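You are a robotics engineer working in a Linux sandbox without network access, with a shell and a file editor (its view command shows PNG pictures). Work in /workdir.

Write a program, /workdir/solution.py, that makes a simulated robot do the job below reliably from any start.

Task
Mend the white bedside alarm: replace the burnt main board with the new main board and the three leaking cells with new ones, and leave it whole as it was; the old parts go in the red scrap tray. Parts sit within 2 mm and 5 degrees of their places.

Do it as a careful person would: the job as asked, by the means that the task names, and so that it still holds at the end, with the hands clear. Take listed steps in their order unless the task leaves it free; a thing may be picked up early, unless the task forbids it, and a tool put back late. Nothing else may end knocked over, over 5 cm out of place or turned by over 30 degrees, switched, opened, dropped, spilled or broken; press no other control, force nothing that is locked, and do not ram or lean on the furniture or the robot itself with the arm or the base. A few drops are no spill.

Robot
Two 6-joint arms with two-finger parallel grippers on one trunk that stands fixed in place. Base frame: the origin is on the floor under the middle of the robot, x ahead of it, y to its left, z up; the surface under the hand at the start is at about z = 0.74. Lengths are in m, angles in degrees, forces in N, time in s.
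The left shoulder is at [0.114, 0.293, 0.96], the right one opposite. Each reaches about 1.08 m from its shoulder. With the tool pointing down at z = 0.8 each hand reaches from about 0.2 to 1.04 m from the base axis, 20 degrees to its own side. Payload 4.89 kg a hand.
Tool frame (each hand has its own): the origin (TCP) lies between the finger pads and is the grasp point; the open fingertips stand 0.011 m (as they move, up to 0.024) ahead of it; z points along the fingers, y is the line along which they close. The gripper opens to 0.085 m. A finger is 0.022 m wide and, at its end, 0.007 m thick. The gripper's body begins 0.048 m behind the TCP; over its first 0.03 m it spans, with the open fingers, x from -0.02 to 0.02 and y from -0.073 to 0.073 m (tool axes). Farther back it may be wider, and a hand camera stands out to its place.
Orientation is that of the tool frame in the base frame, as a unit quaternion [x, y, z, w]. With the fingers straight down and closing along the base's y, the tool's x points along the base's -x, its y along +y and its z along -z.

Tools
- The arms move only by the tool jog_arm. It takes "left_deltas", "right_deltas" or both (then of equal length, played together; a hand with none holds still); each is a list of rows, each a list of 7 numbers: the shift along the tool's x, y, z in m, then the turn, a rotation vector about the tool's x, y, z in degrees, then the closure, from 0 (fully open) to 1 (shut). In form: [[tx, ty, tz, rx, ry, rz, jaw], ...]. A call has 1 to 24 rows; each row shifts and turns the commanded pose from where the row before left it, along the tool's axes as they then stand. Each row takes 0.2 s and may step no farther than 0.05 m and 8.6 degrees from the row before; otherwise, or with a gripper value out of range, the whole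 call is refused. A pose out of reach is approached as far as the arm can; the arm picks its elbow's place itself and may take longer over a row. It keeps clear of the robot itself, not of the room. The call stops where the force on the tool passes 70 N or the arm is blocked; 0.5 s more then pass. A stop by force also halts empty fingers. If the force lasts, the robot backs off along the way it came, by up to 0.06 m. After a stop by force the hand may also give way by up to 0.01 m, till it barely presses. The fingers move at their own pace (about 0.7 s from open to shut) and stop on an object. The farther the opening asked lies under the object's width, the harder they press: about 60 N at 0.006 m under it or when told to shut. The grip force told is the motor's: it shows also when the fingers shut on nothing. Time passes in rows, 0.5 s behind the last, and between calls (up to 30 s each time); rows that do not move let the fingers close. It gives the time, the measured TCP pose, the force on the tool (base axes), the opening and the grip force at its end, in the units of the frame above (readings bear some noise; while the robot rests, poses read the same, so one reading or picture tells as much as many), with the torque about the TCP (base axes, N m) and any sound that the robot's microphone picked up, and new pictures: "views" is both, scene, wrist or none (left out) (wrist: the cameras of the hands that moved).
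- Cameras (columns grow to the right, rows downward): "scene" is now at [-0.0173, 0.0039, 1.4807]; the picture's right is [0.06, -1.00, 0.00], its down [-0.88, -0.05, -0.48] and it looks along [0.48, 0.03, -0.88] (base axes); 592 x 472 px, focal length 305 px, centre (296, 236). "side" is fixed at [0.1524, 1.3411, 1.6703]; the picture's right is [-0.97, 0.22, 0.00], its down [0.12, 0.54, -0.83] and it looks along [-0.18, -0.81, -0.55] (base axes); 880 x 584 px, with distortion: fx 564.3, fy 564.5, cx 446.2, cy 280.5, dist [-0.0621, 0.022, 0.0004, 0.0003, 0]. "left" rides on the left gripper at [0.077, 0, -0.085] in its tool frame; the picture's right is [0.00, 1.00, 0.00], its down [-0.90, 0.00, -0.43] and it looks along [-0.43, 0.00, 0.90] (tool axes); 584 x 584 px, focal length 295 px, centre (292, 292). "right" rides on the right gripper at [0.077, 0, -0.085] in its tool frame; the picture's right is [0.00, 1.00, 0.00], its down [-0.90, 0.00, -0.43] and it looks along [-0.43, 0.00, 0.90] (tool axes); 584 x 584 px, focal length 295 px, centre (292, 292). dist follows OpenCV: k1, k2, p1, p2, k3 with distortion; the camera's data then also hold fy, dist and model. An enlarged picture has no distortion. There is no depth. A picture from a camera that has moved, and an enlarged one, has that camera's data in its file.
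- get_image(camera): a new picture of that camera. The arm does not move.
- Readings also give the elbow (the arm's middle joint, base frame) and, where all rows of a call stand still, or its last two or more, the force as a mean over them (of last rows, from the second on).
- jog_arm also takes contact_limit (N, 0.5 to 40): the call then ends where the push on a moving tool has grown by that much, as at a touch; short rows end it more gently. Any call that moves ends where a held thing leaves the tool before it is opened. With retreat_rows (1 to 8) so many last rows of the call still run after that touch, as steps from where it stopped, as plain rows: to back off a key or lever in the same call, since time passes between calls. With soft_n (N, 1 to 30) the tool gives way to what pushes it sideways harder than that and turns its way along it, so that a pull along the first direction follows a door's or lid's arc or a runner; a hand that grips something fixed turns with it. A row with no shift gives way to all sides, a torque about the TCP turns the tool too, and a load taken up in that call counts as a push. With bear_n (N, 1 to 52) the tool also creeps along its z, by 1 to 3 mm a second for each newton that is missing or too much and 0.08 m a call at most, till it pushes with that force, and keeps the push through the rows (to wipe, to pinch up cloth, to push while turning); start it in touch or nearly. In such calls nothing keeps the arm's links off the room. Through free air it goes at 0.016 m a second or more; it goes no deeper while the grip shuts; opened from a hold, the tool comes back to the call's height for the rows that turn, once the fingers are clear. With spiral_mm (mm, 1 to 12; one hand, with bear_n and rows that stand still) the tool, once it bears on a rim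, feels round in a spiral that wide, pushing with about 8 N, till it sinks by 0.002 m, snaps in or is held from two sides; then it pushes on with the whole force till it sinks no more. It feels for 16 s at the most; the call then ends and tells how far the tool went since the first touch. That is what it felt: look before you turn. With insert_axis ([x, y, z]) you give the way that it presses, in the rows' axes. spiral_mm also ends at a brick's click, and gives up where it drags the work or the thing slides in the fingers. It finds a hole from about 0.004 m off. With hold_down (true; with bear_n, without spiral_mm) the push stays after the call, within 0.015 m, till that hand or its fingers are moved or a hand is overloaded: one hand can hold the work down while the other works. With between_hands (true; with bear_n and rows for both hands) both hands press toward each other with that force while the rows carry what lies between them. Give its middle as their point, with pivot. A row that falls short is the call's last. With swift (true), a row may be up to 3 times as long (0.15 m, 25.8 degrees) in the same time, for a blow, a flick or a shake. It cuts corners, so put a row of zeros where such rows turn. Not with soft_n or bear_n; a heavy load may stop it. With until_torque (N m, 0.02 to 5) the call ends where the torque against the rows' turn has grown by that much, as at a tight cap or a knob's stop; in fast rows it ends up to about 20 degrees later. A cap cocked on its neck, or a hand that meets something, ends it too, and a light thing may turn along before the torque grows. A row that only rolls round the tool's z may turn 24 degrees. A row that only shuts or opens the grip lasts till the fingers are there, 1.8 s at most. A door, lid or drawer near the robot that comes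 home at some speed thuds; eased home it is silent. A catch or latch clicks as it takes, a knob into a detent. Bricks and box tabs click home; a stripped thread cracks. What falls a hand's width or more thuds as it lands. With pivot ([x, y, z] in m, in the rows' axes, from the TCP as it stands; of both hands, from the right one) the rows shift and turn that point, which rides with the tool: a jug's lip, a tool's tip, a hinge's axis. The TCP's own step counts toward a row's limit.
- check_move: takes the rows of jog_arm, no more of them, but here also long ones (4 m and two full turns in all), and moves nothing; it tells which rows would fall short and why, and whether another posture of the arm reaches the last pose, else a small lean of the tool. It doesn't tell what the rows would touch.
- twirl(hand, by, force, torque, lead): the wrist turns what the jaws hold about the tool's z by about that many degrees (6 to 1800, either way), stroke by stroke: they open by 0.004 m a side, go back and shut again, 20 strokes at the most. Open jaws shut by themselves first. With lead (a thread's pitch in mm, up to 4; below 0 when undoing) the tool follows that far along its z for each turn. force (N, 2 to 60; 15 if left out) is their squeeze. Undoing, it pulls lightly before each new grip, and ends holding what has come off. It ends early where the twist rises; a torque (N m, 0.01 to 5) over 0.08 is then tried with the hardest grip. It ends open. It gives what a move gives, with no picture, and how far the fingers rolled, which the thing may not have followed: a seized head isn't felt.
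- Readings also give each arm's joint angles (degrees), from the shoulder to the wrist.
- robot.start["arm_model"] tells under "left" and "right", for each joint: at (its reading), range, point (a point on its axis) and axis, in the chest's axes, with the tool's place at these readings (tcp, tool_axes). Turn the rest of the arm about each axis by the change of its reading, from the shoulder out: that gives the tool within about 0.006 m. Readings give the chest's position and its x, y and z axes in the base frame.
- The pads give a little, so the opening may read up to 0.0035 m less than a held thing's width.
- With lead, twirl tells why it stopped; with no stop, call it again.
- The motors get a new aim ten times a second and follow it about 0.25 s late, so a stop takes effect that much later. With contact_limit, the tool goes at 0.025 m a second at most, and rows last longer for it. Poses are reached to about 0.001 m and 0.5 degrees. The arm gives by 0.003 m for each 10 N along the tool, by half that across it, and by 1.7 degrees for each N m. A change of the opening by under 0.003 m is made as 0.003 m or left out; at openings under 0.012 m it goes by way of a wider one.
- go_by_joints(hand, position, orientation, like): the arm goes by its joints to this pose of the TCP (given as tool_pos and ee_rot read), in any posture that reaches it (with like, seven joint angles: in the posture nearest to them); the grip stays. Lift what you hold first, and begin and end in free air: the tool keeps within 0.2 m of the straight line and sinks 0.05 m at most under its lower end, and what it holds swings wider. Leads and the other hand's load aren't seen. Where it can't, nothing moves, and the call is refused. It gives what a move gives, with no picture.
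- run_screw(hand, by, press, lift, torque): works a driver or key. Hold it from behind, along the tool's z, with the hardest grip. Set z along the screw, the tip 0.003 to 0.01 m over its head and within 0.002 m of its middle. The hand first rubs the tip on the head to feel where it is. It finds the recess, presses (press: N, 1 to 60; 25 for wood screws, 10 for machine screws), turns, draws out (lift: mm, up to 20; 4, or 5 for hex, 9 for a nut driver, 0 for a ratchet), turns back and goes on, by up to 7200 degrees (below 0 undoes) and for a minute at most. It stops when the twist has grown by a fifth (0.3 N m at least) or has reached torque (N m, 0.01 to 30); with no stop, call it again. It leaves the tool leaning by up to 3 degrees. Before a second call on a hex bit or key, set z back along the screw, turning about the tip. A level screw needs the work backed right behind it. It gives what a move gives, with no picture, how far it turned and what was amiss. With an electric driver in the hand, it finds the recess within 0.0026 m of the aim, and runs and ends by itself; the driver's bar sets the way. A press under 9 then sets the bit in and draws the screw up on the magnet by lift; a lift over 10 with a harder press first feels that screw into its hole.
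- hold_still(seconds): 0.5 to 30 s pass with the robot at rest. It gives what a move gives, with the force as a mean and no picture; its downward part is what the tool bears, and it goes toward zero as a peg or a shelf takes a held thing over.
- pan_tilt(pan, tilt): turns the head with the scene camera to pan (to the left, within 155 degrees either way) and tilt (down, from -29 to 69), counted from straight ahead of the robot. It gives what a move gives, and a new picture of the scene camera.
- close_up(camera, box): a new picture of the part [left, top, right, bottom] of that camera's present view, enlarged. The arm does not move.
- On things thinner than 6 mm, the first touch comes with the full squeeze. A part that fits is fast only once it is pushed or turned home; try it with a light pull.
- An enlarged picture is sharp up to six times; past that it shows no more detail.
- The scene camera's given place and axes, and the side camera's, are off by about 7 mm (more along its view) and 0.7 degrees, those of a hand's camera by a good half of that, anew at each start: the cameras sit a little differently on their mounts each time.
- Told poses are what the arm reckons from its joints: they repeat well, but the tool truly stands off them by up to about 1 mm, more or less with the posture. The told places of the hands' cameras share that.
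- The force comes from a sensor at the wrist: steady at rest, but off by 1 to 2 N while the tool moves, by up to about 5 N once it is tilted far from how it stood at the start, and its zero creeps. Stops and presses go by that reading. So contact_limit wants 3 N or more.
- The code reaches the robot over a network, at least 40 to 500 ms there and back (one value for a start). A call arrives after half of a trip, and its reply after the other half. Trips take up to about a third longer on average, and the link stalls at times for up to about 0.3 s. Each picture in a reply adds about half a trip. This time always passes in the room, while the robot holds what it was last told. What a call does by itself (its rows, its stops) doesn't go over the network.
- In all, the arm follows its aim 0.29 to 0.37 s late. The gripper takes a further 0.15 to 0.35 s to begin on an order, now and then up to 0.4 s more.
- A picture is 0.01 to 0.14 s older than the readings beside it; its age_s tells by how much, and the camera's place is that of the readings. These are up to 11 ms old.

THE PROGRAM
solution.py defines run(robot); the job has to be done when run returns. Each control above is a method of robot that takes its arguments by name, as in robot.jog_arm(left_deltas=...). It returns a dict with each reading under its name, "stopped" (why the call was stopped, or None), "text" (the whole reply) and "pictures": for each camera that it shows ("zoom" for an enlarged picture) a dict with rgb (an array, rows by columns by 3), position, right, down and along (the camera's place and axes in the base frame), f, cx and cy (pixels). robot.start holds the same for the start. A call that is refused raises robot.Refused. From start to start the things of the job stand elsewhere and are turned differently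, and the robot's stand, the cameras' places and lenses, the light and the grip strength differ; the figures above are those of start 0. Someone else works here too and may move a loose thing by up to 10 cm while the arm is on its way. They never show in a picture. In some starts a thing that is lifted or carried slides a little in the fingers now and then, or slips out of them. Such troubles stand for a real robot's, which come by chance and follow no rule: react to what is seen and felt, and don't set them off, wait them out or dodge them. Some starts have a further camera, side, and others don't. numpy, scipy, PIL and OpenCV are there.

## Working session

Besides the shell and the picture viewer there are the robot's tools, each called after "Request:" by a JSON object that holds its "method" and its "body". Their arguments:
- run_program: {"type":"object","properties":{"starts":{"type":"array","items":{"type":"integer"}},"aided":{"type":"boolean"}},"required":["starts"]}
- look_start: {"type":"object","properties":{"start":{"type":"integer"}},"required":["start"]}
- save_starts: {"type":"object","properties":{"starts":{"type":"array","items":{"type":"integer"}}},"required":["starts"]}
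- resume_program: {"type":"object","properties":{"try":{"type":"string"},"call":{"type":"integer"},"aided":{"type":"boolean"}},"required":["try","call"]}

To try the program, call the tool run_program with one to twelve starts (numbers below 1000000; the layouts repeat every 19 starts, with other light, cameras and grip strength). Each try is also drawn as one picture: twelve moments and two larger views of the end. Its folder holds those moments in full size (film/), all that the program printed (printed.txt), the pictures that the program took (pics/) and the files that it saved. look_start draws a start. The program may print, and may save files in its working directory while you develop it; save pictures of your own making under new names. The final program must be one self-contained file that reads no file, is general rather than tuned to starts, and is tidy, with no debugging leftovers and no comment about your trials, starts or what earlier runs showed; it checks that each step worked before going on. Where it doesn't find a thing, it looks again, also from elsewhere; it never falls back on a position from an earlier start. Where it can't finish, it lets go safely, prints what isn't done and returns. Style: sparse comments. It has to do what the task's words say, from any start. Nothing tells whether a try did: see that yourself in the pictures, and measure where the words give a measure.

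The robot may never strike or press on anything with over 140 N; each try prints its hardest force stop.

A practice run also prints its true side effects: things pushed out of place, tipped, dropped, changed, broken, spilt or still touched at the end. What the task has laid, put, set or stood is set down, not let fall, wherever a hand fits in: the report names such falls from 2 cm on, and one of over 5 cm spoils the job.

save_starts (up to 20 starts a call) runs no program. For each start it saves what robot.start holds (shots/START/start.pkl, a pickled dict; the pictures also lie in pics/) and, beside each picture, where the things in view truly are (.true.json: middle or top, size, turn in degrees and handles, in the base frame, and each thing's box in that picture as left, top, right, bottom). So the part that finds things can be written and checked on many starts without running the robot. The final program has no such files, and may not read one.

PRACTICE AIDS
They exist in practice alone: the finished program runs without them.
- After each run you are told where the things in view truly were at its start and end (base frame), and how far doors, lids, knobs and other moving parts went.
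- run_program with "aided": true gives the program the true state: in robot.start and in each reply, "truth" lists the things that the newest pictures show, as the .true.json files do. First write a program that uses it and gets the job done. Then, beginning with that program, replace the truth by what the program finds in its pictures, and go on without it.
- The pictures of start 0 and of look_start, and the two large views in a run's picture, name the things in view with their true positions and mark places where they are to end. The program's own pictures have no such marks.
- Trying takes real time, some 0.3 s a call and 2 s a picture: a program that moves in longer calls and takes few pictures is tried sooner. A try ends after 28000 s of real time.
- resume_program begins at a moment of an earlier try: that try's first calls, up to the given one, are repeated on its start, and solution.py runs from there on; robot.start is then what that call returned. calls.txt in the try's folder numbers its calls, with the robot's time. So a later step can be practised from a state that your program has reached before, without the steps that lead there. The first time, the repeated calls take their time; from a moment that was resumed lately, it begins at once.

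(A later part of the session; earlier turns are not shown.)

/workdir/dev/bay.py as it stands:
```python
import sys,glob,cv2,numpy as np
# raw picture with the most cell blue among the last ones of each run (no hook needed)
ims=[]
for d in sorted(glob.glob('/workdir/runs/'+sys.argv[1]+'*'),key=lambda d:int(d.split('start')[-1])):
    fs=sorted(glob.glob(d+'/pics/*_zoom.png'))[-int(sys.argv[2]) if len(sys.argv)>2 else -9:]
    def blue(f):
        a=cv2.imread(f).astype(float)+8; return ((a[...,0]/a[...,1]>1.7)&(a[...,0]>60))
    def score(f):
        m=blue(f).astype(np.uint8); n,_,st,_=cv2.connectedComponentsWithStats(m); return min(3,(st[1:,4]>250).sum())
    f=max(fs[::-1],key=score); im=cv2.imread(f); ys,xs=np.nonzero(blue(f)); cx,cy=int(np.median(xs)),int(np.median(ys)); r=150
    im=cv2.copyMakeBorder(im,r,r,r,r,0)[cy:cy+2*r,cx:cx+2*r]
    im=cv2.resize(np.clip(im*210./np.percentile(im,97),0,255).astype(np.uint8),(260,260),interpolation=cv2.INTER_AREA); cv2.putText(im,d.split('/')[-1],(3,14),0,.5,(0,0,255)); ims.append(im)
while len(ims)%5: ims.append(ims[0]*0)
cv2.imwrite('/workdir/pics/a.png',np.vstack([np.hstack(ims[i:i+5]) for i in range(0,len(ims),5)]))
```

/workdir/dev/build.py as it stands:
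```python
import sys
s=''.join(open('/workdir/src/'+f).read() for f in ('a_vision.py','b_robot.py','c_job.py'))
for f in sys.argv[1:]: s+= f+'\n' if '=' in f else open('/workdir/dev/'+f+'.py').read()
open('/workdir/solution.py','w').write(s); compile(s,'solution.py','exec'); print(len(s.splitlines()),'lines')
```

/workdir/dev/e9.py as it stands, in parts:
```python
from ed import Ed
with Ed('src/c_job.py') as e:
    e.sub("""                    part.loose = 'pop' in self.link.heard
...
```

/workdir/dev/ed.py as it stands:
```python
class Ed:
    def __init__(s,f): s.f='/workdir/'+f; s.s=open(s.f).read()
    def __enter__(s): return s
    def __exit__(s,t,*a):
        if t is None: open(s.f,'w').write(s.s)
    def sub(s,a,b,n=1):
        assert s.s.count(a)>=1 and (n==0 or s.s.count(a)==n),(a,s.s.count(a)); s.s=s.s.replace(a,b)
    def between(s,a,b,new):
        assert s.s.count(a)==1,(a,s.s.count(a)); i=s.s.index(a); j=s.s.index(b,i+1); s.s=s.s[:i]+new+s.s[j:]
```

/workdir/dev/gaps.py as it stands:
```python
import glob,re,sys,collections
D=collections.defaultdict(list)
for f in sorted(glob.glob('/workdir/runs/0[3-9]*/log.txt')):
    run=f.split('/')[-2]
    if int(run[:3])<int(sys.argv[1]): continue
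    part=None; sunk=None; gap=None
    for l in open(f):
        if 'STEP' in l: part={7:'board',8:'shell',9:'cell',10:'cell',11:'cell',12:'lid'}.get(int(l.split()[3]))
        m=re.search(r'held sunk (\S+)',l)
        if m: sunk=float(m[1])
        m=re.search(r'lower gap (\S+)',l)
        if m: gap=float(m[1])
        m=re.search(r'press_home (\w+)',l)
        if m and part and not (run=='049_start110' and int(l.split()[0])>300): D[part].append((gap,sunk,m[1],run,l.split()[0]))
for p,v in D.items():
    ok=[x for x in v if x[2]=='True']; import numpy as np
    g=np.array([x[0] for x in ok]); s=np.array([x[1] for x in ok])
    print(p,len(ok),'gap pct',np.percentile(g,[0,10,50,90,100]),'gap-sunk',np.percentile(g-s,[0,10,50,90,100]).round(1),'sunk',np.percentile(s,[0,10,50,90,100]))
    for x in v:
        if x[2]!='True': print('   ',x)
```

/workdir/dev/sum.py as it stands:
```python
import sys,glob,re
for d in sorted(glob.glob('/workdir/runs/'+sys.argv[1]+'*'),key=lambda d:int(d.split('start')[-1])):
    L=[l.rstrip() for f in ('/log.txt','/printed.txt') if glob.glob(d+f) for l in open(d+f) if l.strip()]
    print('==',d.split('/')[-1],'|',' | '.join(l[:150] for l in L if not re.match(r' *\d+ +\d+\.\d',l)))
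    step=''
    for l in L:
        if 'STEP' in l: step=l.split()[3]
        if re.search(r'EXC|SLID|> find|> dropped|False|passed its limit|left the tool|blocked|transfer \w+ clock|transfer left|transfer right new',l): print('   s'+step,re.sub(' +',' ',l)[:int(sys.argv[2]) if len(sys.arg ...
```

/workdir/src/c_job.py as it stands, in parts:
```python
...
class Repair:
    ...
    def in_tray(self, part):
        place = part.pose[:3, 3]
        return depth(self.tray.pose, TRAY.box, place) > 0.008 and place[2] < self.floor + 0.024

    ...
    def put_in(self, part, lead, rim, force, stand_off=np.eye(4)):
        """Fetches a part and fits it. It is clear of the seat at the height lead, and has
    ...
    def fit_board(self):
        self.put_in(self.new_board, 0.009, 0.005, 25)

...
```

Request:
{"method": "run_program", "body": {"starts": [136,155,129,137,126,140,131,124], "aided": true}}

```text
start 136: the program ran to its end; ended at 758 s after 388 calls; force stops 0; side effects: none; picture: runs/053_start136/film.png
truly, at the start (base frame, m): clock front case middle [0.451, 0.073, 0.759], turned -128.0 degrees; new main board middle [0.426, -0.076, 0.764], turned -96.0 degrees; clock back shell middle [0.45, 0.075, 0.775], turned -128.0 degrees; new cell middle [0.41, -0.17, 0.756], turned 8.0 degrees; new cell middle [0.351, -0.183, 0.756], turned 17.0 degrees; new cell middle [0.431, -0.235, 0.756], turned -114.0 degrees; battery bay lid middle [0.441, 0.064, 0.785], turned -128.0 degrees; red scrap tray top [0.568, -0.157, 0.755], turned -96.0 degrees; scrap tray middle [0.568, -0.157, 0.764], turned -96.0 degrees; folded grey t-shirt middle [0.714, -0.491, 0.769], turned -89.0 degrees; folded grey t-shirt middle [0.731, -0.486, 0.749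], turned -91.0 degrees; banana plug middle [0.504, -0.552, 0.746], turned 0.0 degrees; project board middle [0.515, 0.055, 0.75], turned -96.0 degrees; banana plug middle [0.466, -0.552, 0.746], turned 0.0 degrees; leaflet middle [0.852, 0.146, 0.873], turned -88.0 degrees; teal t-shirt middle [0.644, 0.587, 0.776], its own corners (two of the hem, then the upper outer ends) [[0.589, 0.542, 0.741], [0.626, 0.658, 0.741], [0.567, 0.587, 0.744], [0.668, 0.507, 0.741]], the middle of its top edge [0.603, 0.507, 0.762], 14% lying open
truly, at the end (base frame, m): clock front case middle [0.459, 0.077, 0.759], turned -127.0 degrees; new main board middle [0.471, 0.095, 0.767], turned -127.0 degrees; clock back shell middle [0.457, 0.078, 0.775], turned -127.0 degrees; new cell middle [0.449, 0.067, 0.784], turned -127.0 degrees; new cell middle [0.435, 0.047, 0.784], turned -127.0 degrees; new cell middle [0.463, 0.086, 0.784], turned -127.0 degrees; battery bay lid middle [0.449, 0.067, 0.785], turned -127.0 degrees; burnt main board middle [0.563, -0.204, 0.76], turned 175.0 degrees; leaking cell middle [0.568, -0.152, 0.76], turned -97.0 degrees; leaking cell middle [0.573, -0.123, 0.76], turned -97.0 degrees; leaking cell middle [0.574, -0.1, 0.76], turned -96.0 degrees; red scrap tray top [0.568, -0.157, 0.755], turned -96.0 degrees; banana plug middle [0.424, 0.698, 0.746], turned 180.0 degrees; banana plug middle [0.386, 0.698, 0.746], turned -180.0 degrees; banana plug middle [0.466, 0.698, 0.746], turned 180.0 degrees; banana plug middle [0.344, 0.698, 0.746], turned 180.0 degrees
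mended
calls 388 t 758.1

start 155: the program ran to its end; ended at 729 s after 387 calls; force stops 0; side effects: none; picture: runs/053_start155/film.png
truly, at the start (base frame, m): clock front case middle [0.451, 0.073, 0.759], turned -128.0 degrees; new main board middle [0.426, -0.076, 0.764], turned -96.0 degrees; clock back shell middle [0.45, 0.075, 0.775], turned -128.0 degrees; new cell middle [0.41, -0.17, 0.756], turned 8.0 degrees; new cell middle [0.351, -0.183, 0.756], turned 17.0 degrees; new cell middle [0.431, -0.235, 0.756], turned -114.0 degrees; battery bay lid middle [0.441, 0.064, 0.785], turned -128.0 degrees; red scrap tray top [0.568, -0.157, 0.755], turned -96.0 degrees; scrap tray middle [0.568, -0.157, 0.764], turned -96.0 degrees; project board middle [0.515, 0.055, 0.75], turned -96.0 degrees; leaflet middle [0.852, 0.146, 0.873], turned -88.0 degrees; folded grey t-shirt middle [0.714, -0.491, 0.769], turned -89.0 degrees; folded grey t-shirt middle [0.731, -0.486, 0.749], turned -91.0 degrees
truly, at the end (base frame, m): clock front case middle [0.459, 0.076, 0.759], turned -128.0 degrees; new main board middle [0.471, 0.094, 0.767], turned -128.0 degrees; clock back shell middle [0.457, 0.077, 0.775], turned -128.0 degrees; new cell middle [0.449, 0.066, 0.784], turned -128.0 degrees; new cell middle [0.434, 0.047, 0.784], turned -128.0 degrees; new cell middle [0.463, 0.085, 0.784], turned -128.0 degrees; battery bay lid middle [0.449, 0.066, 0.785], turned -128.0 degrees; burnt main board middle [0.564, -0.202, 0.76], turned 174.0 degrees; leaking cell middle [0.568, -0.152, 0.76], turned -97.0 degrees; leaking cell middle [0.572, -0.126, 0.76], turned -97.0 degrees; leaking cell middle [0.574, -0.102, 0.76],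 turned -96.0 degrees; red scrap tray top [0.568, -0.157, 0.755], turned -96.0 degrees; banana plug middle [0.424, 0.698, 0.746], turned 180.0 degrees; banana plug middle [0.386, 0.698, 0.746], turned -180.0 degrees; banana plug middle [0.466, 0.698, 0.746], turned 180.0 degrees; banana plug middle [0.344, 0.698, 0.746], turned 180.0 degrees
mended
calls 387 t 728.8

start 129: the program ran to its end; ended at 724 s after 352 calls; force stops 0; side effects: none; picture: runs/053_start129/film.png
truly, at the start (base frame, m): clock front case middle [0.656, 0.208, 0.759], turned -105.0 degrees; new main board middle [0.49, -0.017, 0.764], turned -90.0 degrees; clock back shell middle [0.654, 0.209, 0.775], turned -105.0 degrees; new cell middle [0.543, 0.009, 0.756], turned 35.0 degrees; new cell middle [0.433, 0.029, 0.756], turned -57.0 degrees; new cell middle [0.571, -0.245, 0.745], turned 138.0 degrees; battery bay lid middle [0.65, 0.195, 0.785], turned -105.0 degrees; red scrap tray top [0.64, -0.082, 0.755], turned -90.0 degrees; scrap tray middle [0.64, -0.082, 0.764], turned -90.0 degrees; project board middle [0.565, 0.123, 0.75], turned -90.0 degrees; teal t-shirt middle [0.744, 0.637, 0.776], its own corners (two of the hem, then the upper outer ends) [[0.689, 0.592, 0.741], [0.726, 0.708, 0.741], [0.667, 0.637, 0.744], [0.768, 0.557, 0.741]], the middle of its top edge [0.703, 0.557, 0.762], 14% lying open; banana plug middle [0.524, 0.748, 0.746], turned 180.0 degrees; banana plug middle [0.566, 0.748, 0.746], turned 180.0 degrees; banana plug middle [0.486, 0.748, 0.746], turned -180.0 degrees; banana plug middle [0.604, 0.748, 0.746], turned 180.0 degrees; banana plug middle [0.444, 0.748, 0.746], turned 180.0 degrees
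truly, at the end (base frame, m): clock front case middle [0.667, 0.214, 0.759], turned -104.0 degrees; new main board middle [0.671, 0.235, 0.767], turned -104.0 degrees; clock back shell middle [0.665, 0.214, 0.775], turned -104.0 degrees; new cell middle [0.656, 0.177, 0.784], turned -105.0 degrees; new cell middle [0.662, 0.2, 0.784], turned -104.0 degrees; new cell middle [0.668, 0.224, 0.784], turned -105.0 degrees; battery bay lid middle [0.662, 0.2, 0.785], turned -104.0 degrees; burnt main board middle [0.639, -0.037, 0.76], turned -179.0 degrees; leaking cell middle [0.64, -0.089, 0.76], turned -91.0 degrees; leaking cell middle [0.641, -0.117, 0.76], turned -91.0 degrees; leaking cell middle [0.639, -0.137, 0.76], turned -91.0 degrees; red scrap tray top [0.641, -0.082, 0.755], turned -90.0 degrees; banana plug middle [0.406, 0.748, 0.746], turned -180.0 degrees; banana plug middle [0.444, 0.748, 0.746], turned 180.0 degrees; jack plug middle [0.406, -0.503, 0.746], turned 0.0 degrees; jack plug middle [0.444, -0.503, 0.746], turned 0.0 degrees
mended
calls 352 t 724.1

start 137: the program ran to its end; ended at 806 s after 378 calls; force stops 0; side effects: none; picture: runs/053_start137/film.png
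truly, at the start (base frame, m): clock front case middle [0.345, 0.077, 0.759], turned -79.0 degrees; new main board middle [0.349, -0.05, 0.764], turned -94.0 degrees; clock back shell middle [0.344, 0.076, 0.775], turned -79.0 degrees; new cell middle [0.397, -0.066, 0.756], turned 131.0 degrees; new cell middle [0.475, -0.128, 0.756], turned 59.0 degrees; new cell middle [0.269, -0.182, 0.756], turned 153.0 degrees; battery bay lid middle [0.346, 0.063, 0.785], turned -79.0 degrees; red scrap tray top [0.513, 0.047, 0.755], turned -24.0 degrees; leaflet middle [0.772, 0.231, 0.873], turned -99.0 degrees; scrap tray middle [0.513, 0.047, 0.764], turned -24.0 degrees; teal t-shirt middle [0.594, 0.637, 0.776], its own corners (two of the hem, then the upper outer ends) [[0.539, 0.592, 0.741], [0.576, 0.708, 0.741], [0.517, 0.637, 0.744], [0.618, 0.557, 0.741]], the middle of its top edge [0.553, 0.557, 0.762], 14% lying open; project board middle [0.433, 0.084, 0.75], turned -94.0 degrees; folded grey t-shirt middle [0.664, -0.441, 0.769], turned -89.0 degrees
truly, at the end (base frame, m): clock front case middle [0.343, 0.074, 0.759], turned -76.0 degrees; new main board middle [0.336, 0.095, 0.767], turned -76.0 degrees; clock back shell middle [0.341, 0.074, 0.775], turned -76.0 degrees; new cell middle [0.339, 0.084, 0.784], turned -76.0 degrees; new cell middle [0.35, 0.037, 0.784], turned -76.0 degrees; new cell middle [0.345, 0.06, 0.785], turned -76.0 degrees; battery bay lid middle [0.345, 0.06, 0.785], turned -76.0 degrees; burnt main board middle [0.556, 0.029, 0.76], turned -113.0 degrees; leaking cell middle [0.509, 0.049, 0.76], turned -24.0 degrees; leaking cell middle [0.486, 0.059, 0.76], turned -23.0 degrees; leaking cell middle [0.462, 0.07,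 0.76], turned -24.0 degrees; red scrap tray top [0.513, 0.047, 0.755], turned -24.0 degrees; teal t-shirt middle [0.594, 0.637, 0.776], its own corners (two of the hem, then the upper outer ends) [[0.539, 0.592, 0.741], [0.576, 0.708, 0.741], [0.517, 0.637, 0.744], [0.618, 0.557, 0.741]], the middle of its top edge [0.553, 0.557, 0.762], 14% lying open; banana plug middle [0.416, 0.748, 0.746], turned 180.0 degrees; banana plug middle [0.454, 0.748, 0.746], turned 180.0 degrees; banana plug middle [0.374, 0.748, 0.746], turned 180.0 degrees
mended
calls 378 t 806.1

start 126: the program ran to its end; ended at 652 s after 382 calls; force stops 0; side effects: none; picture: runs/053_start126/film.png
truly, at the start (base frame, m): clock front case middle [0.387, 0.168, 0.759], turned -134.0 degrees; new main board middle [0.344, -0.054, 0.764], turned -91.0 degrees; clock back shell middle [0.386, 0.169, 0.775], turned -134.0 degrees; new cell middle [0.268, -0.058, 0.756], turned -54.0 degrees; new cell middle [0.248, -0.226, 0.753], turned 87.0 degrees; new cell middle [0.315, -0.243, 0.753], turned 16.0 degrees; battery bay lid middle [0.376, 0.159, 0.785], turned -134.0 degrees; red scrap tray top [0.496, -0.045, 0.755], turned 139.0 degrees; leaflet middle [0.745, 0.201, 0.873], turned -89.0 degrees; teal t-shirt middle [0.594, 0.587, 0.776], its own corners (two of the hem, then the upper outer ends) [[0.539, 0.542, 0.741], [0.576, 0.658, 0.741], [0.517, 0.587, 0.744], [0.618, 0.507, 0.741]], the middle of its top edge [0.553, 0.507, 0.762], 14% lying open; scrap tray middle [0.496, -0.045, 0.764], turned 139.0 degrees; project board middle [0.422, 0.084, 0.75], turned -91.0 degrees; banana plug middle [0.454, 0.698, 0.746], turned 180.0 degrees; banana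 plug middle [0.416, 0.698, 0.746], turned 180.0 degrees
truly, at the end (base frame, m): clock front case middle [0.392, 0.172, 0.759], turned -134.0 degrees; new main board middle [0.406, 0.189, 0.767], turned -134.0 degrees; clock back shell middle [0.391, 0.173, 0.775], turned -134.0 degrees; new cell middle [0.381, 0.163, 0.784], turned -134.0 degrees; new cell middle [0.364, 0.146, 0.784], turned -134.0 degrees; new cell middle [0.398, 0.18, 0.785], turned -134.0 degrees; battery bay lid middle [0.381, 0.163, 0.785], turned -134.0 degrees; burnt main board middle [0.46, -0.013, 0.76], turned -131.0 degrees; leaking cell middle [0.499, -0.046, 0.76], turned -40.0 degrees; leaking cell middle [0.517, -0.063, 0.76], turned -41.0 degrees; leaking cell middle [0.542, -0.082, 0.76], turned -40.0 degrees; red scrap tray top [0.496, -0.044, 0.755], turned 139.0 degrees; teal t-shirt middle [0.594, 0.587, 0.776], its own corners (two of the hem, then the upper outer ends) [[0.539, 0.542, 0.741], [0.576, 0.658, 0.741], [0.517, 0.587, 0.744], [0.618, 0.507, 0.741]], the middle of its top edge [0.553, 0.507, 0.762], 14% lying open; banana plug middle [0.416, 0.698, 0.746], turned 180.0 degrees; banana plug middle [0.454, 0.698, 0.746], turned 180.0 degrees; banana plug middle [0.374, 0.698, 0.746], turned 180.0 degrees
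mended
calls 382 t 652.3

start 140: the program ran to its end; ended at 759 s after 431 calls; force stops 0; side effects: none; picture: runs/053_start140/film.png
truly, at the start (base frame, m): clock front case middle [0.463, 0.172, 0.759], turned -72.0 degrees; new main board middle [0.34, -0.017, 0.764], turned -90.0 degrees; clock back shell middle [0.462, 0.171, 0.775], turned -72.0 degrees; new cell middle [0.245, -0.086, 0.745], turned 1.0 degrees; new cell middle [0.25, -0.037, 0.754], turned 102.0 degrees; new cell middle [0.268, -0.254, 0.745], turned -174.0 degrees; battery bay lid middle [0.466, 0.158, 0.785], turned -72.0 degrees; red scrap tray top [0.496, -0.037, 0.755], turned -86.0 degrees; scrap tray middle [0.496, -0.037, 0.764], turned -86.0 degrees; leaflet middle [0.791, 0.172, 0.873], turned -100.0 degrees; teal t-shirt middle [0.594, 0.637, 0.776], its own corners (two of the hem, then the upper outer ends) [[0.539, 0.592, 0.741], [0.576, 0.708, 0.741], [0.517, 0.637, 0.744], [0.618, 0.557, 0.741]], the middle of its top edge [0.553, 0.557, 0.762], 14% lying open; project board middle [0.415, 0.123, 0.75], turned -90.0 degrees; banana plug middle [0.454, 0.748, 0.746], turned 180.0 degrees; banana plug middle [0.416, 0.748, 0.746], turned 180.0 degrees; folded grey t-shirt middle [0.664, -0.441, 0.769], turned -89.0 degrees; banana plug middle [0.374, 0.748, 0.746], turned 180.0 degrees
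truly, at the end (base frame, m): clock front case middle [0.465, 0.177, 0.759], turned -71.0 degrees; new main board middle [0.456, 0.197, 0.767], turned -71.0 degrees; clock back shell middle [0.463, 0.176, 0.775], turned -71.0 degrees; new cell middle [0.46, 0.186, 0.784], turned -71.0 degrees; new cell middle [0.476, 0.14, 0.784], turned -71.0 degrees; new cell middle [0.468, 0.163, 0.784], turned -71.0 degrees; battery bay lid middle [0.468, 0.163, 0.785], turned -71.0 degrees; burnt main board middle [0.499, -0.082, 0.76], turned 4.0 degrees; leaking cell middle [0.495, -0.036, 0.76], turned 94.0 degrees; leaking cell middle [0.493, -0.009, 0.76], turned 94.0 degrees; leaking cell middle [0.488, 0.038, 0.76], turned -86.0 degrees; red scrap tray top [0.496, -0.037, 0.755], turned -86.0 degrees; teal t-shirt middle [0.594, 0.637, 0.776], its own corners (two of the hem, then the upper outer ends) [[0.539, 0.592, 0.741], [0.576, 0.708, 0.741], [0.517, 0.637, 0.744], [0.618, 0.557, 0.741]], the middle of its top edge [0.553, 0.557, 0.762], 14% lying open; banana plug middle [0.416, 0.748, 0.746], turned 180.0 degrees; banana plug middle [0.454, 0.748, 0.746], turned 180.0 degrees; banana plug middle [0.416, -0.502, 0.746], turned 0.0 degrees
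mended
calls 431 t 758.5

start 131: the program ran to its end; ended at 693 s after 352 calls; force stops 0; side effects: none; picture: runs/053_start131/film.png
truly, at the start (base frame, m): clock front case middle [0.542, 0.171, 0.759], turned -104.0 degrees; new main board middle [0.39, 0.033, 0.764], turned -90.0 degrees; clock back shell middle [0.54, 0.171, 0.775], turned -104.0 degrees; new cell middle [0.316, -0.019, 0.756], turned -151.0 degrees; new cell middle [0.384, 0.142, 0.756], turned -133.0 degrees; new cell middle [0.41, -0.221, 0.745], turned -113.0 degrees; battery bay lid middle [0.537, 0.158, 0.785], turned -104.0 degrees; red scrap tray top [0.54, -0.032, 0.755], turned -90.0 degrees; scrap tray middle [0.54, -0.032, 0.764], turned -90.0 degrees; teal t-shirt middle [0.643, 0.687, 0.776], its own corners (two of the hem, then the upper outer ends) [[0.588, 0.642, 0.741], [0.626, 0.758, 0.741], [0.567, 0.687, 0.744], [0.668, 0.607, 0.741]], the middle of its top edge [0.603, 0.607, 0.762], 14% lying open; leaflet middle [0.816, 0.06, 0.873], turned -82.0 degrees; project board middle [0.465, 0.173, 0.75], turned -90.0 degrees
truly, at the end (base frame, m): clock front case middle [0.555, 0.176, 0.759], turned -104.0 degrees; new main board middle [0.558, 0.198, 0.767], turned -103.0 degrees; clock back shell middle [0.553, 0.177, 0.775], turned -104.0 degrees; new cell middle [0.544, 0.14, 0.784], turned -104.0 degrees; new cell middle [0.556, 0.187, 0.784], turned -104.0 degrees; new cell middle [0.55, 0.163, 0.784], turned -104.0 degrees; battery bay lid middle [0.55, 0.163, 0.785], turned -104.0 degrees; burnt main board middle [0.541, -0.079, 0.76], turned 180.0 degrees; leaking cell middle [0.545, -0.025, 0.76], turned -90.0 degrees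; leaking cell middle [0.542, 0.003, 0.76], turned -90.0 degrees; leaking cell middle [0.541, 0.024, 0.76], turned -90.0 degrees; red scrap tray top [0.541, -0.032, 0.755], turned -90.0 degrees; banana plug middle [0.424, -0.451, 0.746], turned 0.0 degrees; banana plug middle [0.386, -0.451, 0.746], turned 0.0 degrees; banana plug middle [0.466, -0.451, 0.746], turned 0.0 degrees; jack plug middle [0.344, -0.452, 0.746], turned 0.0 degrees
mended
calls 352 t 692.7

start 124: the program ran to its end; ended at 704 s after 336 calls; force stops 0; side effects: none; picture: runs/053_start124/film.png
truly, at the start (base frame, m): clock front case middle [0.503, 0.149, 0.759], turned -122.0 degrees; new main board middle [0.501, 0.022, 0.764], turned -90.0 degrees; clock back shell middle [0.501, 0.15, 0.775], turned -122.0 degrees; new cell middle [0.377, -0.075, 0.745], turned -9.0 degrees; new cell middle [0.456, -0.023, 0.756], turned 179.0 degrees; new cell middle [0.464, -0.141, 0.756], turned 175.0 degrees; battery bay lid middle [0.494, 0.138, 0.785], turned -122.0 degrees; red scrap tray top [0.651, -0.043, 0.755], turned -90.0 degrees; scrap tray middle [0.651, -0.043, 0.764], turned -90.0 degrees; project board middle [0.577, 0.162, 0.75], turned -90.0 degrees
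truly, at the end (base frame, m): clock front case middle [0.507, 0.149, 0.759], turned -122.0 degrees; new main board middle [0.518, 0.169, 0.767], turned -123.0 degrees; clock back shell middle [0.506, 0.15, 0.775], turned -122.0 degrees; new cell middle [0.486, 0.118, 0.784], turned -122.0 degrees; new cell middle [0.511, 0.159, 0.784], turned -123.0 degrees; new cell middle [0.498, 0.138, 0.784], turned -122.0 degrees; battery bay lid middle [0.498, 0.138, 0.785], turned -122.0 degrees; burnt main board middle [0.65, -0.09, 0.76], turned 179.0 degrees; leaking cell middle [0.65, -0.038, 0.76], turned -92.0 degrees; leaking cell middle [0.651, -0.012, 0.76], turned -90.0 degrees; leaking cell middle [0.652, 0.013, 0.76], turned -91.0 degrees; red scrap tray top [0.651, -0.044, 0.755], turned -90.0 degrees; jack plug middle [0.406, -0.453, 0.746], turned 0.0 degrees; jack plug middle [0.444, -0.453, 0.746], turned 0.0 degrees; banana plug middle [0.486, -0.452, 0.746], turned 0.0 degrees; banana plug middle [0.524, -0.452, 0.746], turned 0.0 degrees
mended
calls 336 t 703.6
```

```bash
cd /workdir; python3 dev/sum.py 053 130; python3 dev/gaps.py 53; grep -h "comes_free" runs/053*/log.txt | awk '{print $5,$6}' | sort -k2 -n | tail -8 | tr '\n' ';'; grep -h balance runs/053*/log.txt | cut -c14- | tr '\n' ';'; cd dev; python3 bay.py 053
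```

```text
== 053_start124 | mended | calls 336 t 703.6
== 053_start126 | mended | calls 382 t 652.3
   s9  247 447.2 = held_squarely False [13.0 0.6 1.2 y-1.8]
   s9  247 447.2 > transfer right new cell 1
   s11  304 536.9 = held_squarely False [-7.3 0.4 -2.2 y0.6]
   s11  304 536.9 > transfer right new cell 3
   s12  347 601.2 = sunk_in_fingers SLID
== 053_start129 | mended | calls 352 t 724.1
== 053_start131 | mended | calls 352 t 692.7
== 053_start136 | mended | calls 388 t 758.1
   s10  283 564.0 = held_squarely False [0.2 -8.0 1.5 y-89.2]
   s10  283 564.0 > transfer right new cell 2
   s11  316 628.8 = squeeze False right (0.4315 -0.2328 0.7785 y156.3 p0.2) F[2.1, 3.9, -0.6] w0.0133
   s11  329 653.9 = held_squarely False [-0.1 -7.7 1.1 y-89.9]
   s11  329 653.9 > transfer right new cell 3
== 053_start137 | mended | calls 378 t 806.1
   s1  44 97.5 > transfer right clock
   s13  361 771.8 > transfer right clock
== 053_start140 | mended | calls 431 t 758.5
   s8  218 424.3 = spot right back shell False
   s8  218 424.3 > find right back shell 0
   s9  258 482.1 = held_squarely False [9.1 -1.2 -0.0 y1.3]
   s9  258 482.1 > transfer right new cell 1
   s10  298 547.0 = held_squarely False [3.8 -0.0 -1.9 y0.1]
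   s10  298 547.0 > transfer right new cell 2
   s11  358 647.3 = held_squarely False [0.1 7.1 2.2 y-90.1]
   s11  358 647.3 > transfer right new cell 3
   s14  420 740.0 > find right old cell 3 1
== 053_start155 | mended | calls 387 t 728.8
   s10  281 540.7 = held_squarely False [0.2 -7.9 1.7 y-89.3]
   s10  281 540.7 > transfer right new cell 2
   s11  316 605.8 = squeeze False right (0.4312 -0.2328 0.7783 y156.2 p-0.3) F[2.3, 5.8, -0.3] w0.0127
   s11  330 630.7 = held_squarely False [0.0 -7.6 0.7 y-89.7]
   s11  330 630.7 > transfer right new cell 3
board 8 gap pct [0.   0.84 1.85 4.23 4.3 ] gap-sunk [0.4 0.8 2.1 4.4 4.8] sunk [-0.6  -0.6  -0.25  0.24  0.8 ]
shell 8 gap pct [0.   0.   1.1  1.43 1.5 ] gap-sunk [0.3 0.4 1.  2.  2. ] sunk [-0.7  -0.63 -0.5  -0.06  0.5 ]
cell 24 gap pct [3.6  3.9  4.25 4.57 4.9 ] gap-sunk [3.5 3.8 4.4 5.4 5.5] sunk [-1.3  -1.1  -0.2   0.61  0.8 ]
lid 8 gap pct [1.4  1.4  1.45 1.86 2.  ] gap-sunk [1.3 1.4 1.7 1.9 2. ] sunk [-0.5  -0.36 -0.1   0.1   0.1 ]
True 1.4;True 1.4;True 1.5;True 1.6;True 1.6;True 1.7;True 2.0;True 2.1; = balance_colours right [ 0.02 -0.03]; = balance_colours left [ 0.01 -0.02]; = balance_colours right [-0.    0.06]; = balance_colours left [0.   0.06]; = balance_colours right [-0.02  0.02]; = balance_colours left [0.01 0.  ]; = balance_colours right [ 0.05 -0.01]; = balance_colours left [ 0.08 -0.01]; = balance_colours right [0.02 0.01]; = balance_colours left [ 0.03 -0.  ]; = balance_colours right [ 0.02 -0.  ]; = balance_colours left [ 0.03 -0.02]; = balance_colours right [-0.03  0.05]; = balance_colours left [-0.04  0.07]; = balance_colours right [0.03 0.01]; = balance_colours left [-0.01  0.01];
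```

View /workdir/pics/a.png

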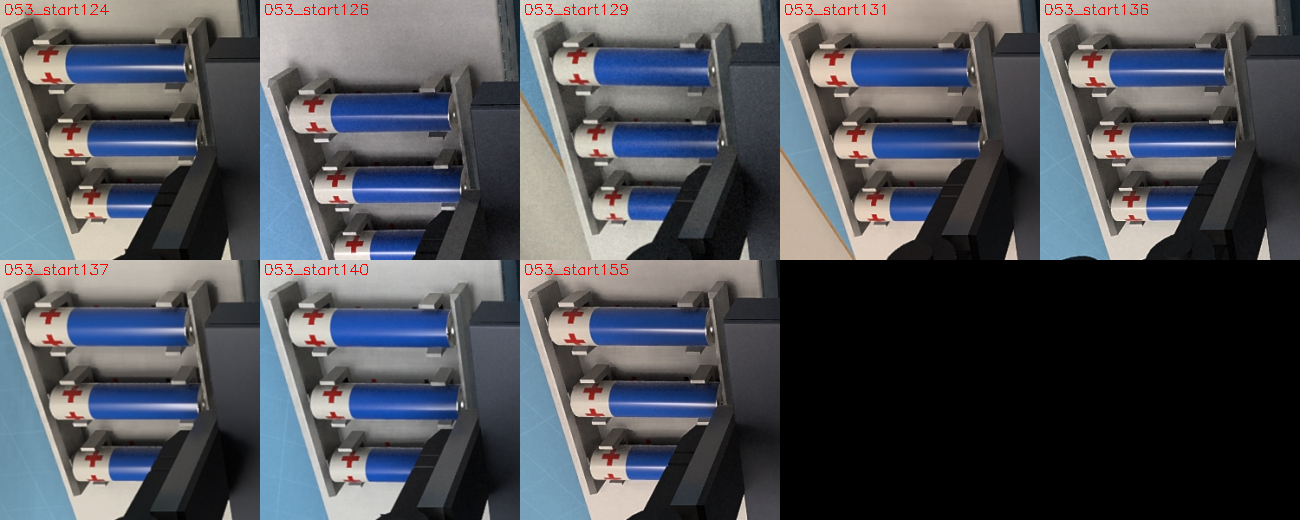

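```bash
cd /workdir && for d in runs/053*; do echo $d; awk '/STEP 7/{f=1} /STEP 8/{f=0} f' $d/log.txt | grep -E "fit CASE|gap|press_home|shift" | tail -n +3 | cut -c13-140 | grep -vE "shift 4" | head -7; done; awk '/STEP 14/{f=1} f' runs/053_start140/log.txt | cut -c1-150
```

```text
runs/053_start124
   fit CASE (0.5046 0.1540 0.7510 y-122.6 p-0.0) 0.98/0.67 ~ clock front case [0.507, 0.153, 0.759] -122.0 0
   = lower gap 1.9 side [-0.1 -0.2] right (0.5166 0.1719 0.7841 y-122.8 p-0.4) F[-0.3, -0.2, 0.2] w0.0340
   = shift -3.0 z0.7840 F[-0.9, -0.9, 6.0]
   = shift -3.0 z0.7839 F[-2.7, -2.6, 12.1]
   = shift -3.0 z0.7838 F[-3.3, -1.8, 18.0]
   = shift -3.0 z0.7836 F[-4.9, -5.0, 24.1]
   = shift -3.0 z0.7827 F[-3.7, -4.4, 28.5]
runs/053_start126
   fit CASE (0.3903 0.1713 0.7507 y-134.6 p-0.0) 1.00/0.52 ~ clock front case [0.392, 0.17, 0.759] -135.0 0
   = lower gap 1.8 side [-0.3  0.2] right (0.4061 0.1870 0.7836 y-134.4 p-0.2) F[-0.2, 0.2, 1.3] w0.0341
   = shift -3.0 z0.7834 F[-1.1, -0.7, 7.1]
   = shift -3.0 z0.7832 F[-3.0, -2.6, 13.8]
   = shift -3.0 z0.7824 F[-3.5, -3.5, 18.1]
   = shift 2.0 z0.7825 F[-0.8, 2.3, 4.4]
  = press_home True off [0.4 0.3 0.7]
runs/053_start129
   fit CASE (0.6638 0.2169 0.7502 y-104.8 p-0.0) 1.00/0.53 ~ clock front case [0.666, 0.216, 0.759] -105.0 0
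   = lower gap 1.2 side [-0.2  0.1] right (0.6699 0.2389 0.7830 y-104.7 p-0.4) F[0.3, 0.0, 1.4] w0.0341
   = shift -3.0 z0.7828 F[-0.2, -0.5, 6.0]
   = shift -3.0 z0.7826 F[-1.4, -1.8, 11.4]
   = shift -3.0 z0.7823 F[-2.5, -2.7, 16.3]
   = shift -3.0 z0.7821 F[-2.8, -1.2, 19.2]
   = shift -3.0 z0.7813 F[-2.3, -3.2, 24.7]
runs/053_start131
   fit CASE (0.5494 0.1758 0.7513 y-103.8 p-0.0) 0.97/0.40 ~ clock front case [0.551, 0.176, 0.759] -104.0 0
   = lower gap 4.3 side [-0.1  0.2] right (0.5551 0.1976 0.7870 y-103.6 p0.0) F[0.1, -0.8, 0.7] w0.0341
   = shift -3.0 z0.7845 F[0.3, -0.8, 1.3]
   = shift -3.0 z0.7841 F[-0.2, -1.3, 5.6]
   = shift -3.0 z0.7832 F[-0.6, -2.5, 10.0]
   = shift 2.3 z0.7833 F[0.1, -1.5, 6.8]
   = shift 1.6 z0.7834 F[0.2, -0.9, 2.8]
runs/053_start136
   fit CASE (0.4557 0.0780 0.7511 y-127.1 p-0.0) 0.98/0.51 ~ clock front case [0.457, 0.077, 0.759] -127.0 0
   = lower gap 2.2 side [0.1 0.3] right (0.4690 0.0955 0.7837 y-127.0 p-0.1) F[-0.1, -0.5, 1.3] w0.0341
   = shift -3.0 z0.7829 F[-0.8, -1.8, 6.0]
   = shift -3.0 z0.7827 F[-2.0, -3.2, 11.7]
   = shift -3.0 z0.7824 F[-2.9, -4.3, 17.9]
   = shift -3.0 z0.7812 F[-4.1, -5.6, 22.8]
   = shift 5.2 z0.7813 F[0.7, 0.1, 10.6]
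runs/053_start137
   fit CASE (0.3396 0.0759 0.7509 y-99.3 p-0.0) 0.97/0.97 ~ clock front case [0.341, 0.076, 0.759] -99.0 0
   = lower gap 0.0 side [0.6 0.9] right (0.3434 0.0981 0.7838 y-99.4 p0.0) F[-0.4, -0.4, 2.2] w0.0339
   = shift -3.0 z0.7833 F[-1.5, -1.8, 8.6]
   = shift -3.0 z0.7822 F[-2.9, -2.6, 14.5]
   = shift 3.3 z0.7824 F[-0.7, -0.7, 5.4]
   = shift 1.2 z0.7825 F[0.1, 0.3, 2.8]
  = press_home True off [0.3 0.1 0.2]
runs/053_start140
   fit CASE (0.4611 0.1766 0.7510 y-70.7 p-0.0) 0.98/0.73 ~ clock front case [0.463, 0.178, 0.759] -71.0 0
   = lower gap 1.8 side [-0.1  0.1] right (0.4538 0.1979 0.7832 y-70.9 p-0.3) F[0.1, 0.2, 0.4] w0.0341
   = shift -3.0 z0.7831 F[-0.2, -0.4, 5.8]
   = shift -3.0 z0.7828 F[-1.6, -2.1, 12.1]
   = shift -3.0 z0.7826 F[-3.0, -1.8, 17.9]
   = shift -3.0 z0.7816 F[-2.6, -3.8, 22.7]
   = shift 5.3 z0.7817 F[-1.9, -0.5, 12.2]
runs/053_start155
   fit CASE (0.4567 0.0767 0.7509 y-128.1 p-0.0) 0.98/0.51 ~ clock front case [0.458, 0.076, 0.759] -128.0 0
   = lower gap 4.2 side [-0.1 -0.2] right (0.4703 0.0949 0.7861 y-127.7 p0.1) F[0.5, -0.7, -0.6] w0.0341
   = shift -3.0 z0.7835 F[0.7, -1.3, 0.1]
   = shift -3.0 z0.7833 F[-0.4, -2.7, 5.9]
   = shift -3.0 z0.7831 F[-1.9, -4.0, 12.9]
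   = shift -3.0 z0.7830 F[-3.1, -4.6, 17.4]
   = shift -3.0 z0.7821 F[-1.8, -3.1, 22.0]
 418  736.4  STEP 14 check the tray
 420  740.0   search TRAY r 0.015 (0.4958 -0.0372 0.7510 y-85.4 p0.0) 0.84
 420  740.0  = spot right scrap tray True
 420  740.0  search OLD_BOARD r 0.08 (0.4998 -0.0812 0.7568 y6.6 p-0.0) 0.89
 420  740.0  search OLD_CELL r 0.08 (0.4958 -0.0359 0.7601 y4.6 p-0.0) 0.70
 420  740.0  search OLD_CELL r 0.08 (0.4932 -0.0079 0.7601 y4.6 p-0.0) 0.67
 420  740.0  search OLD_CELL r 0.08 (0.4758 0.0388 0.7601 y179.6 p-0.0) 0.60
 420  740.0  > find right old cell 3 1
 422  742.8   search OLD_CELL r 0.2 (0.4854 0.0388 0.7561 y5.6 p-0.0) 0.63
 422  742.8   search OLD_CELL r 0.2 (0.4822 0.0388 0.7451 y5.6 p-0.0) 0.62
 422  742.8   search OLD_CELL r 0.2 (0.4886 0.0388 0.7661 y5.6 p-0.0) 0.64
 422  742.8   search OLD_CELL r 0.2 (0.4998 -0.0044 0.7841 y5.6 p-0.0) 0.68
 422  742.8  > transfer right old cell 3
 422  742.8   > pick_up right old cell 3
 425  747.5      search OLD_CELL r 0.018 (0.5006 -0.0020 0.7841 y2.6 p-0.0) 0.63
 425  747.5     = spot right old cell 3 True
 427  749.1     fit OLD_CELL (0.4936 -0.0088 0.7614 y4.2 p-0.4) 1.00/1.00 ~ leaking cell [0.493, -0.009, 0.76] 94.0 31
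 427  749.1    = measure_loose (0.4936 -0.0088 0.7613 y4.2 p-0.0)
 429  750.9   search TRAY r 0.015 (0.4958 -0.0364 0.7510 y-86.0 p0.0) 0.78
 429  750.9  = spot right scrap tray True
 429  750.9  search OLD_BOARD r 0.08 (0.4998 -0.0804 0.7568 y6.0 p-0.0) 0.87
 429  750.9  search OLD_CELL r 0.08 (0.4958 -0.0351 0.7601 y4.0 p-0.0) 0.72
 429  750.9  search OLD_CELL r 0.08 (0.4932 -0.0084 0.7601 y4.0 p-0.0) 0.69
 429  750.9  search OLD_CELL r 0.08 (0.4758 0.0382 0.7601 y179.0 p-0.0) 0.59
```

```bash
cd /workdir && python3 - <<'E'
import sys; sys.path.insert(0,'dev')
from ed import Ed
with Ed('src/c_job.py') as e:
    e.sub("TRAY.box, place) > 0.008","TRAY.box, place) > 0.004")
    e.sub("self.put_in(self.new_board, 0.009, 0.005, 25)","self.put_in(self.new_board, 0.009, 0.006, 25)")
E
python3 dev/build.py hook
```

```text
1750 lines
```

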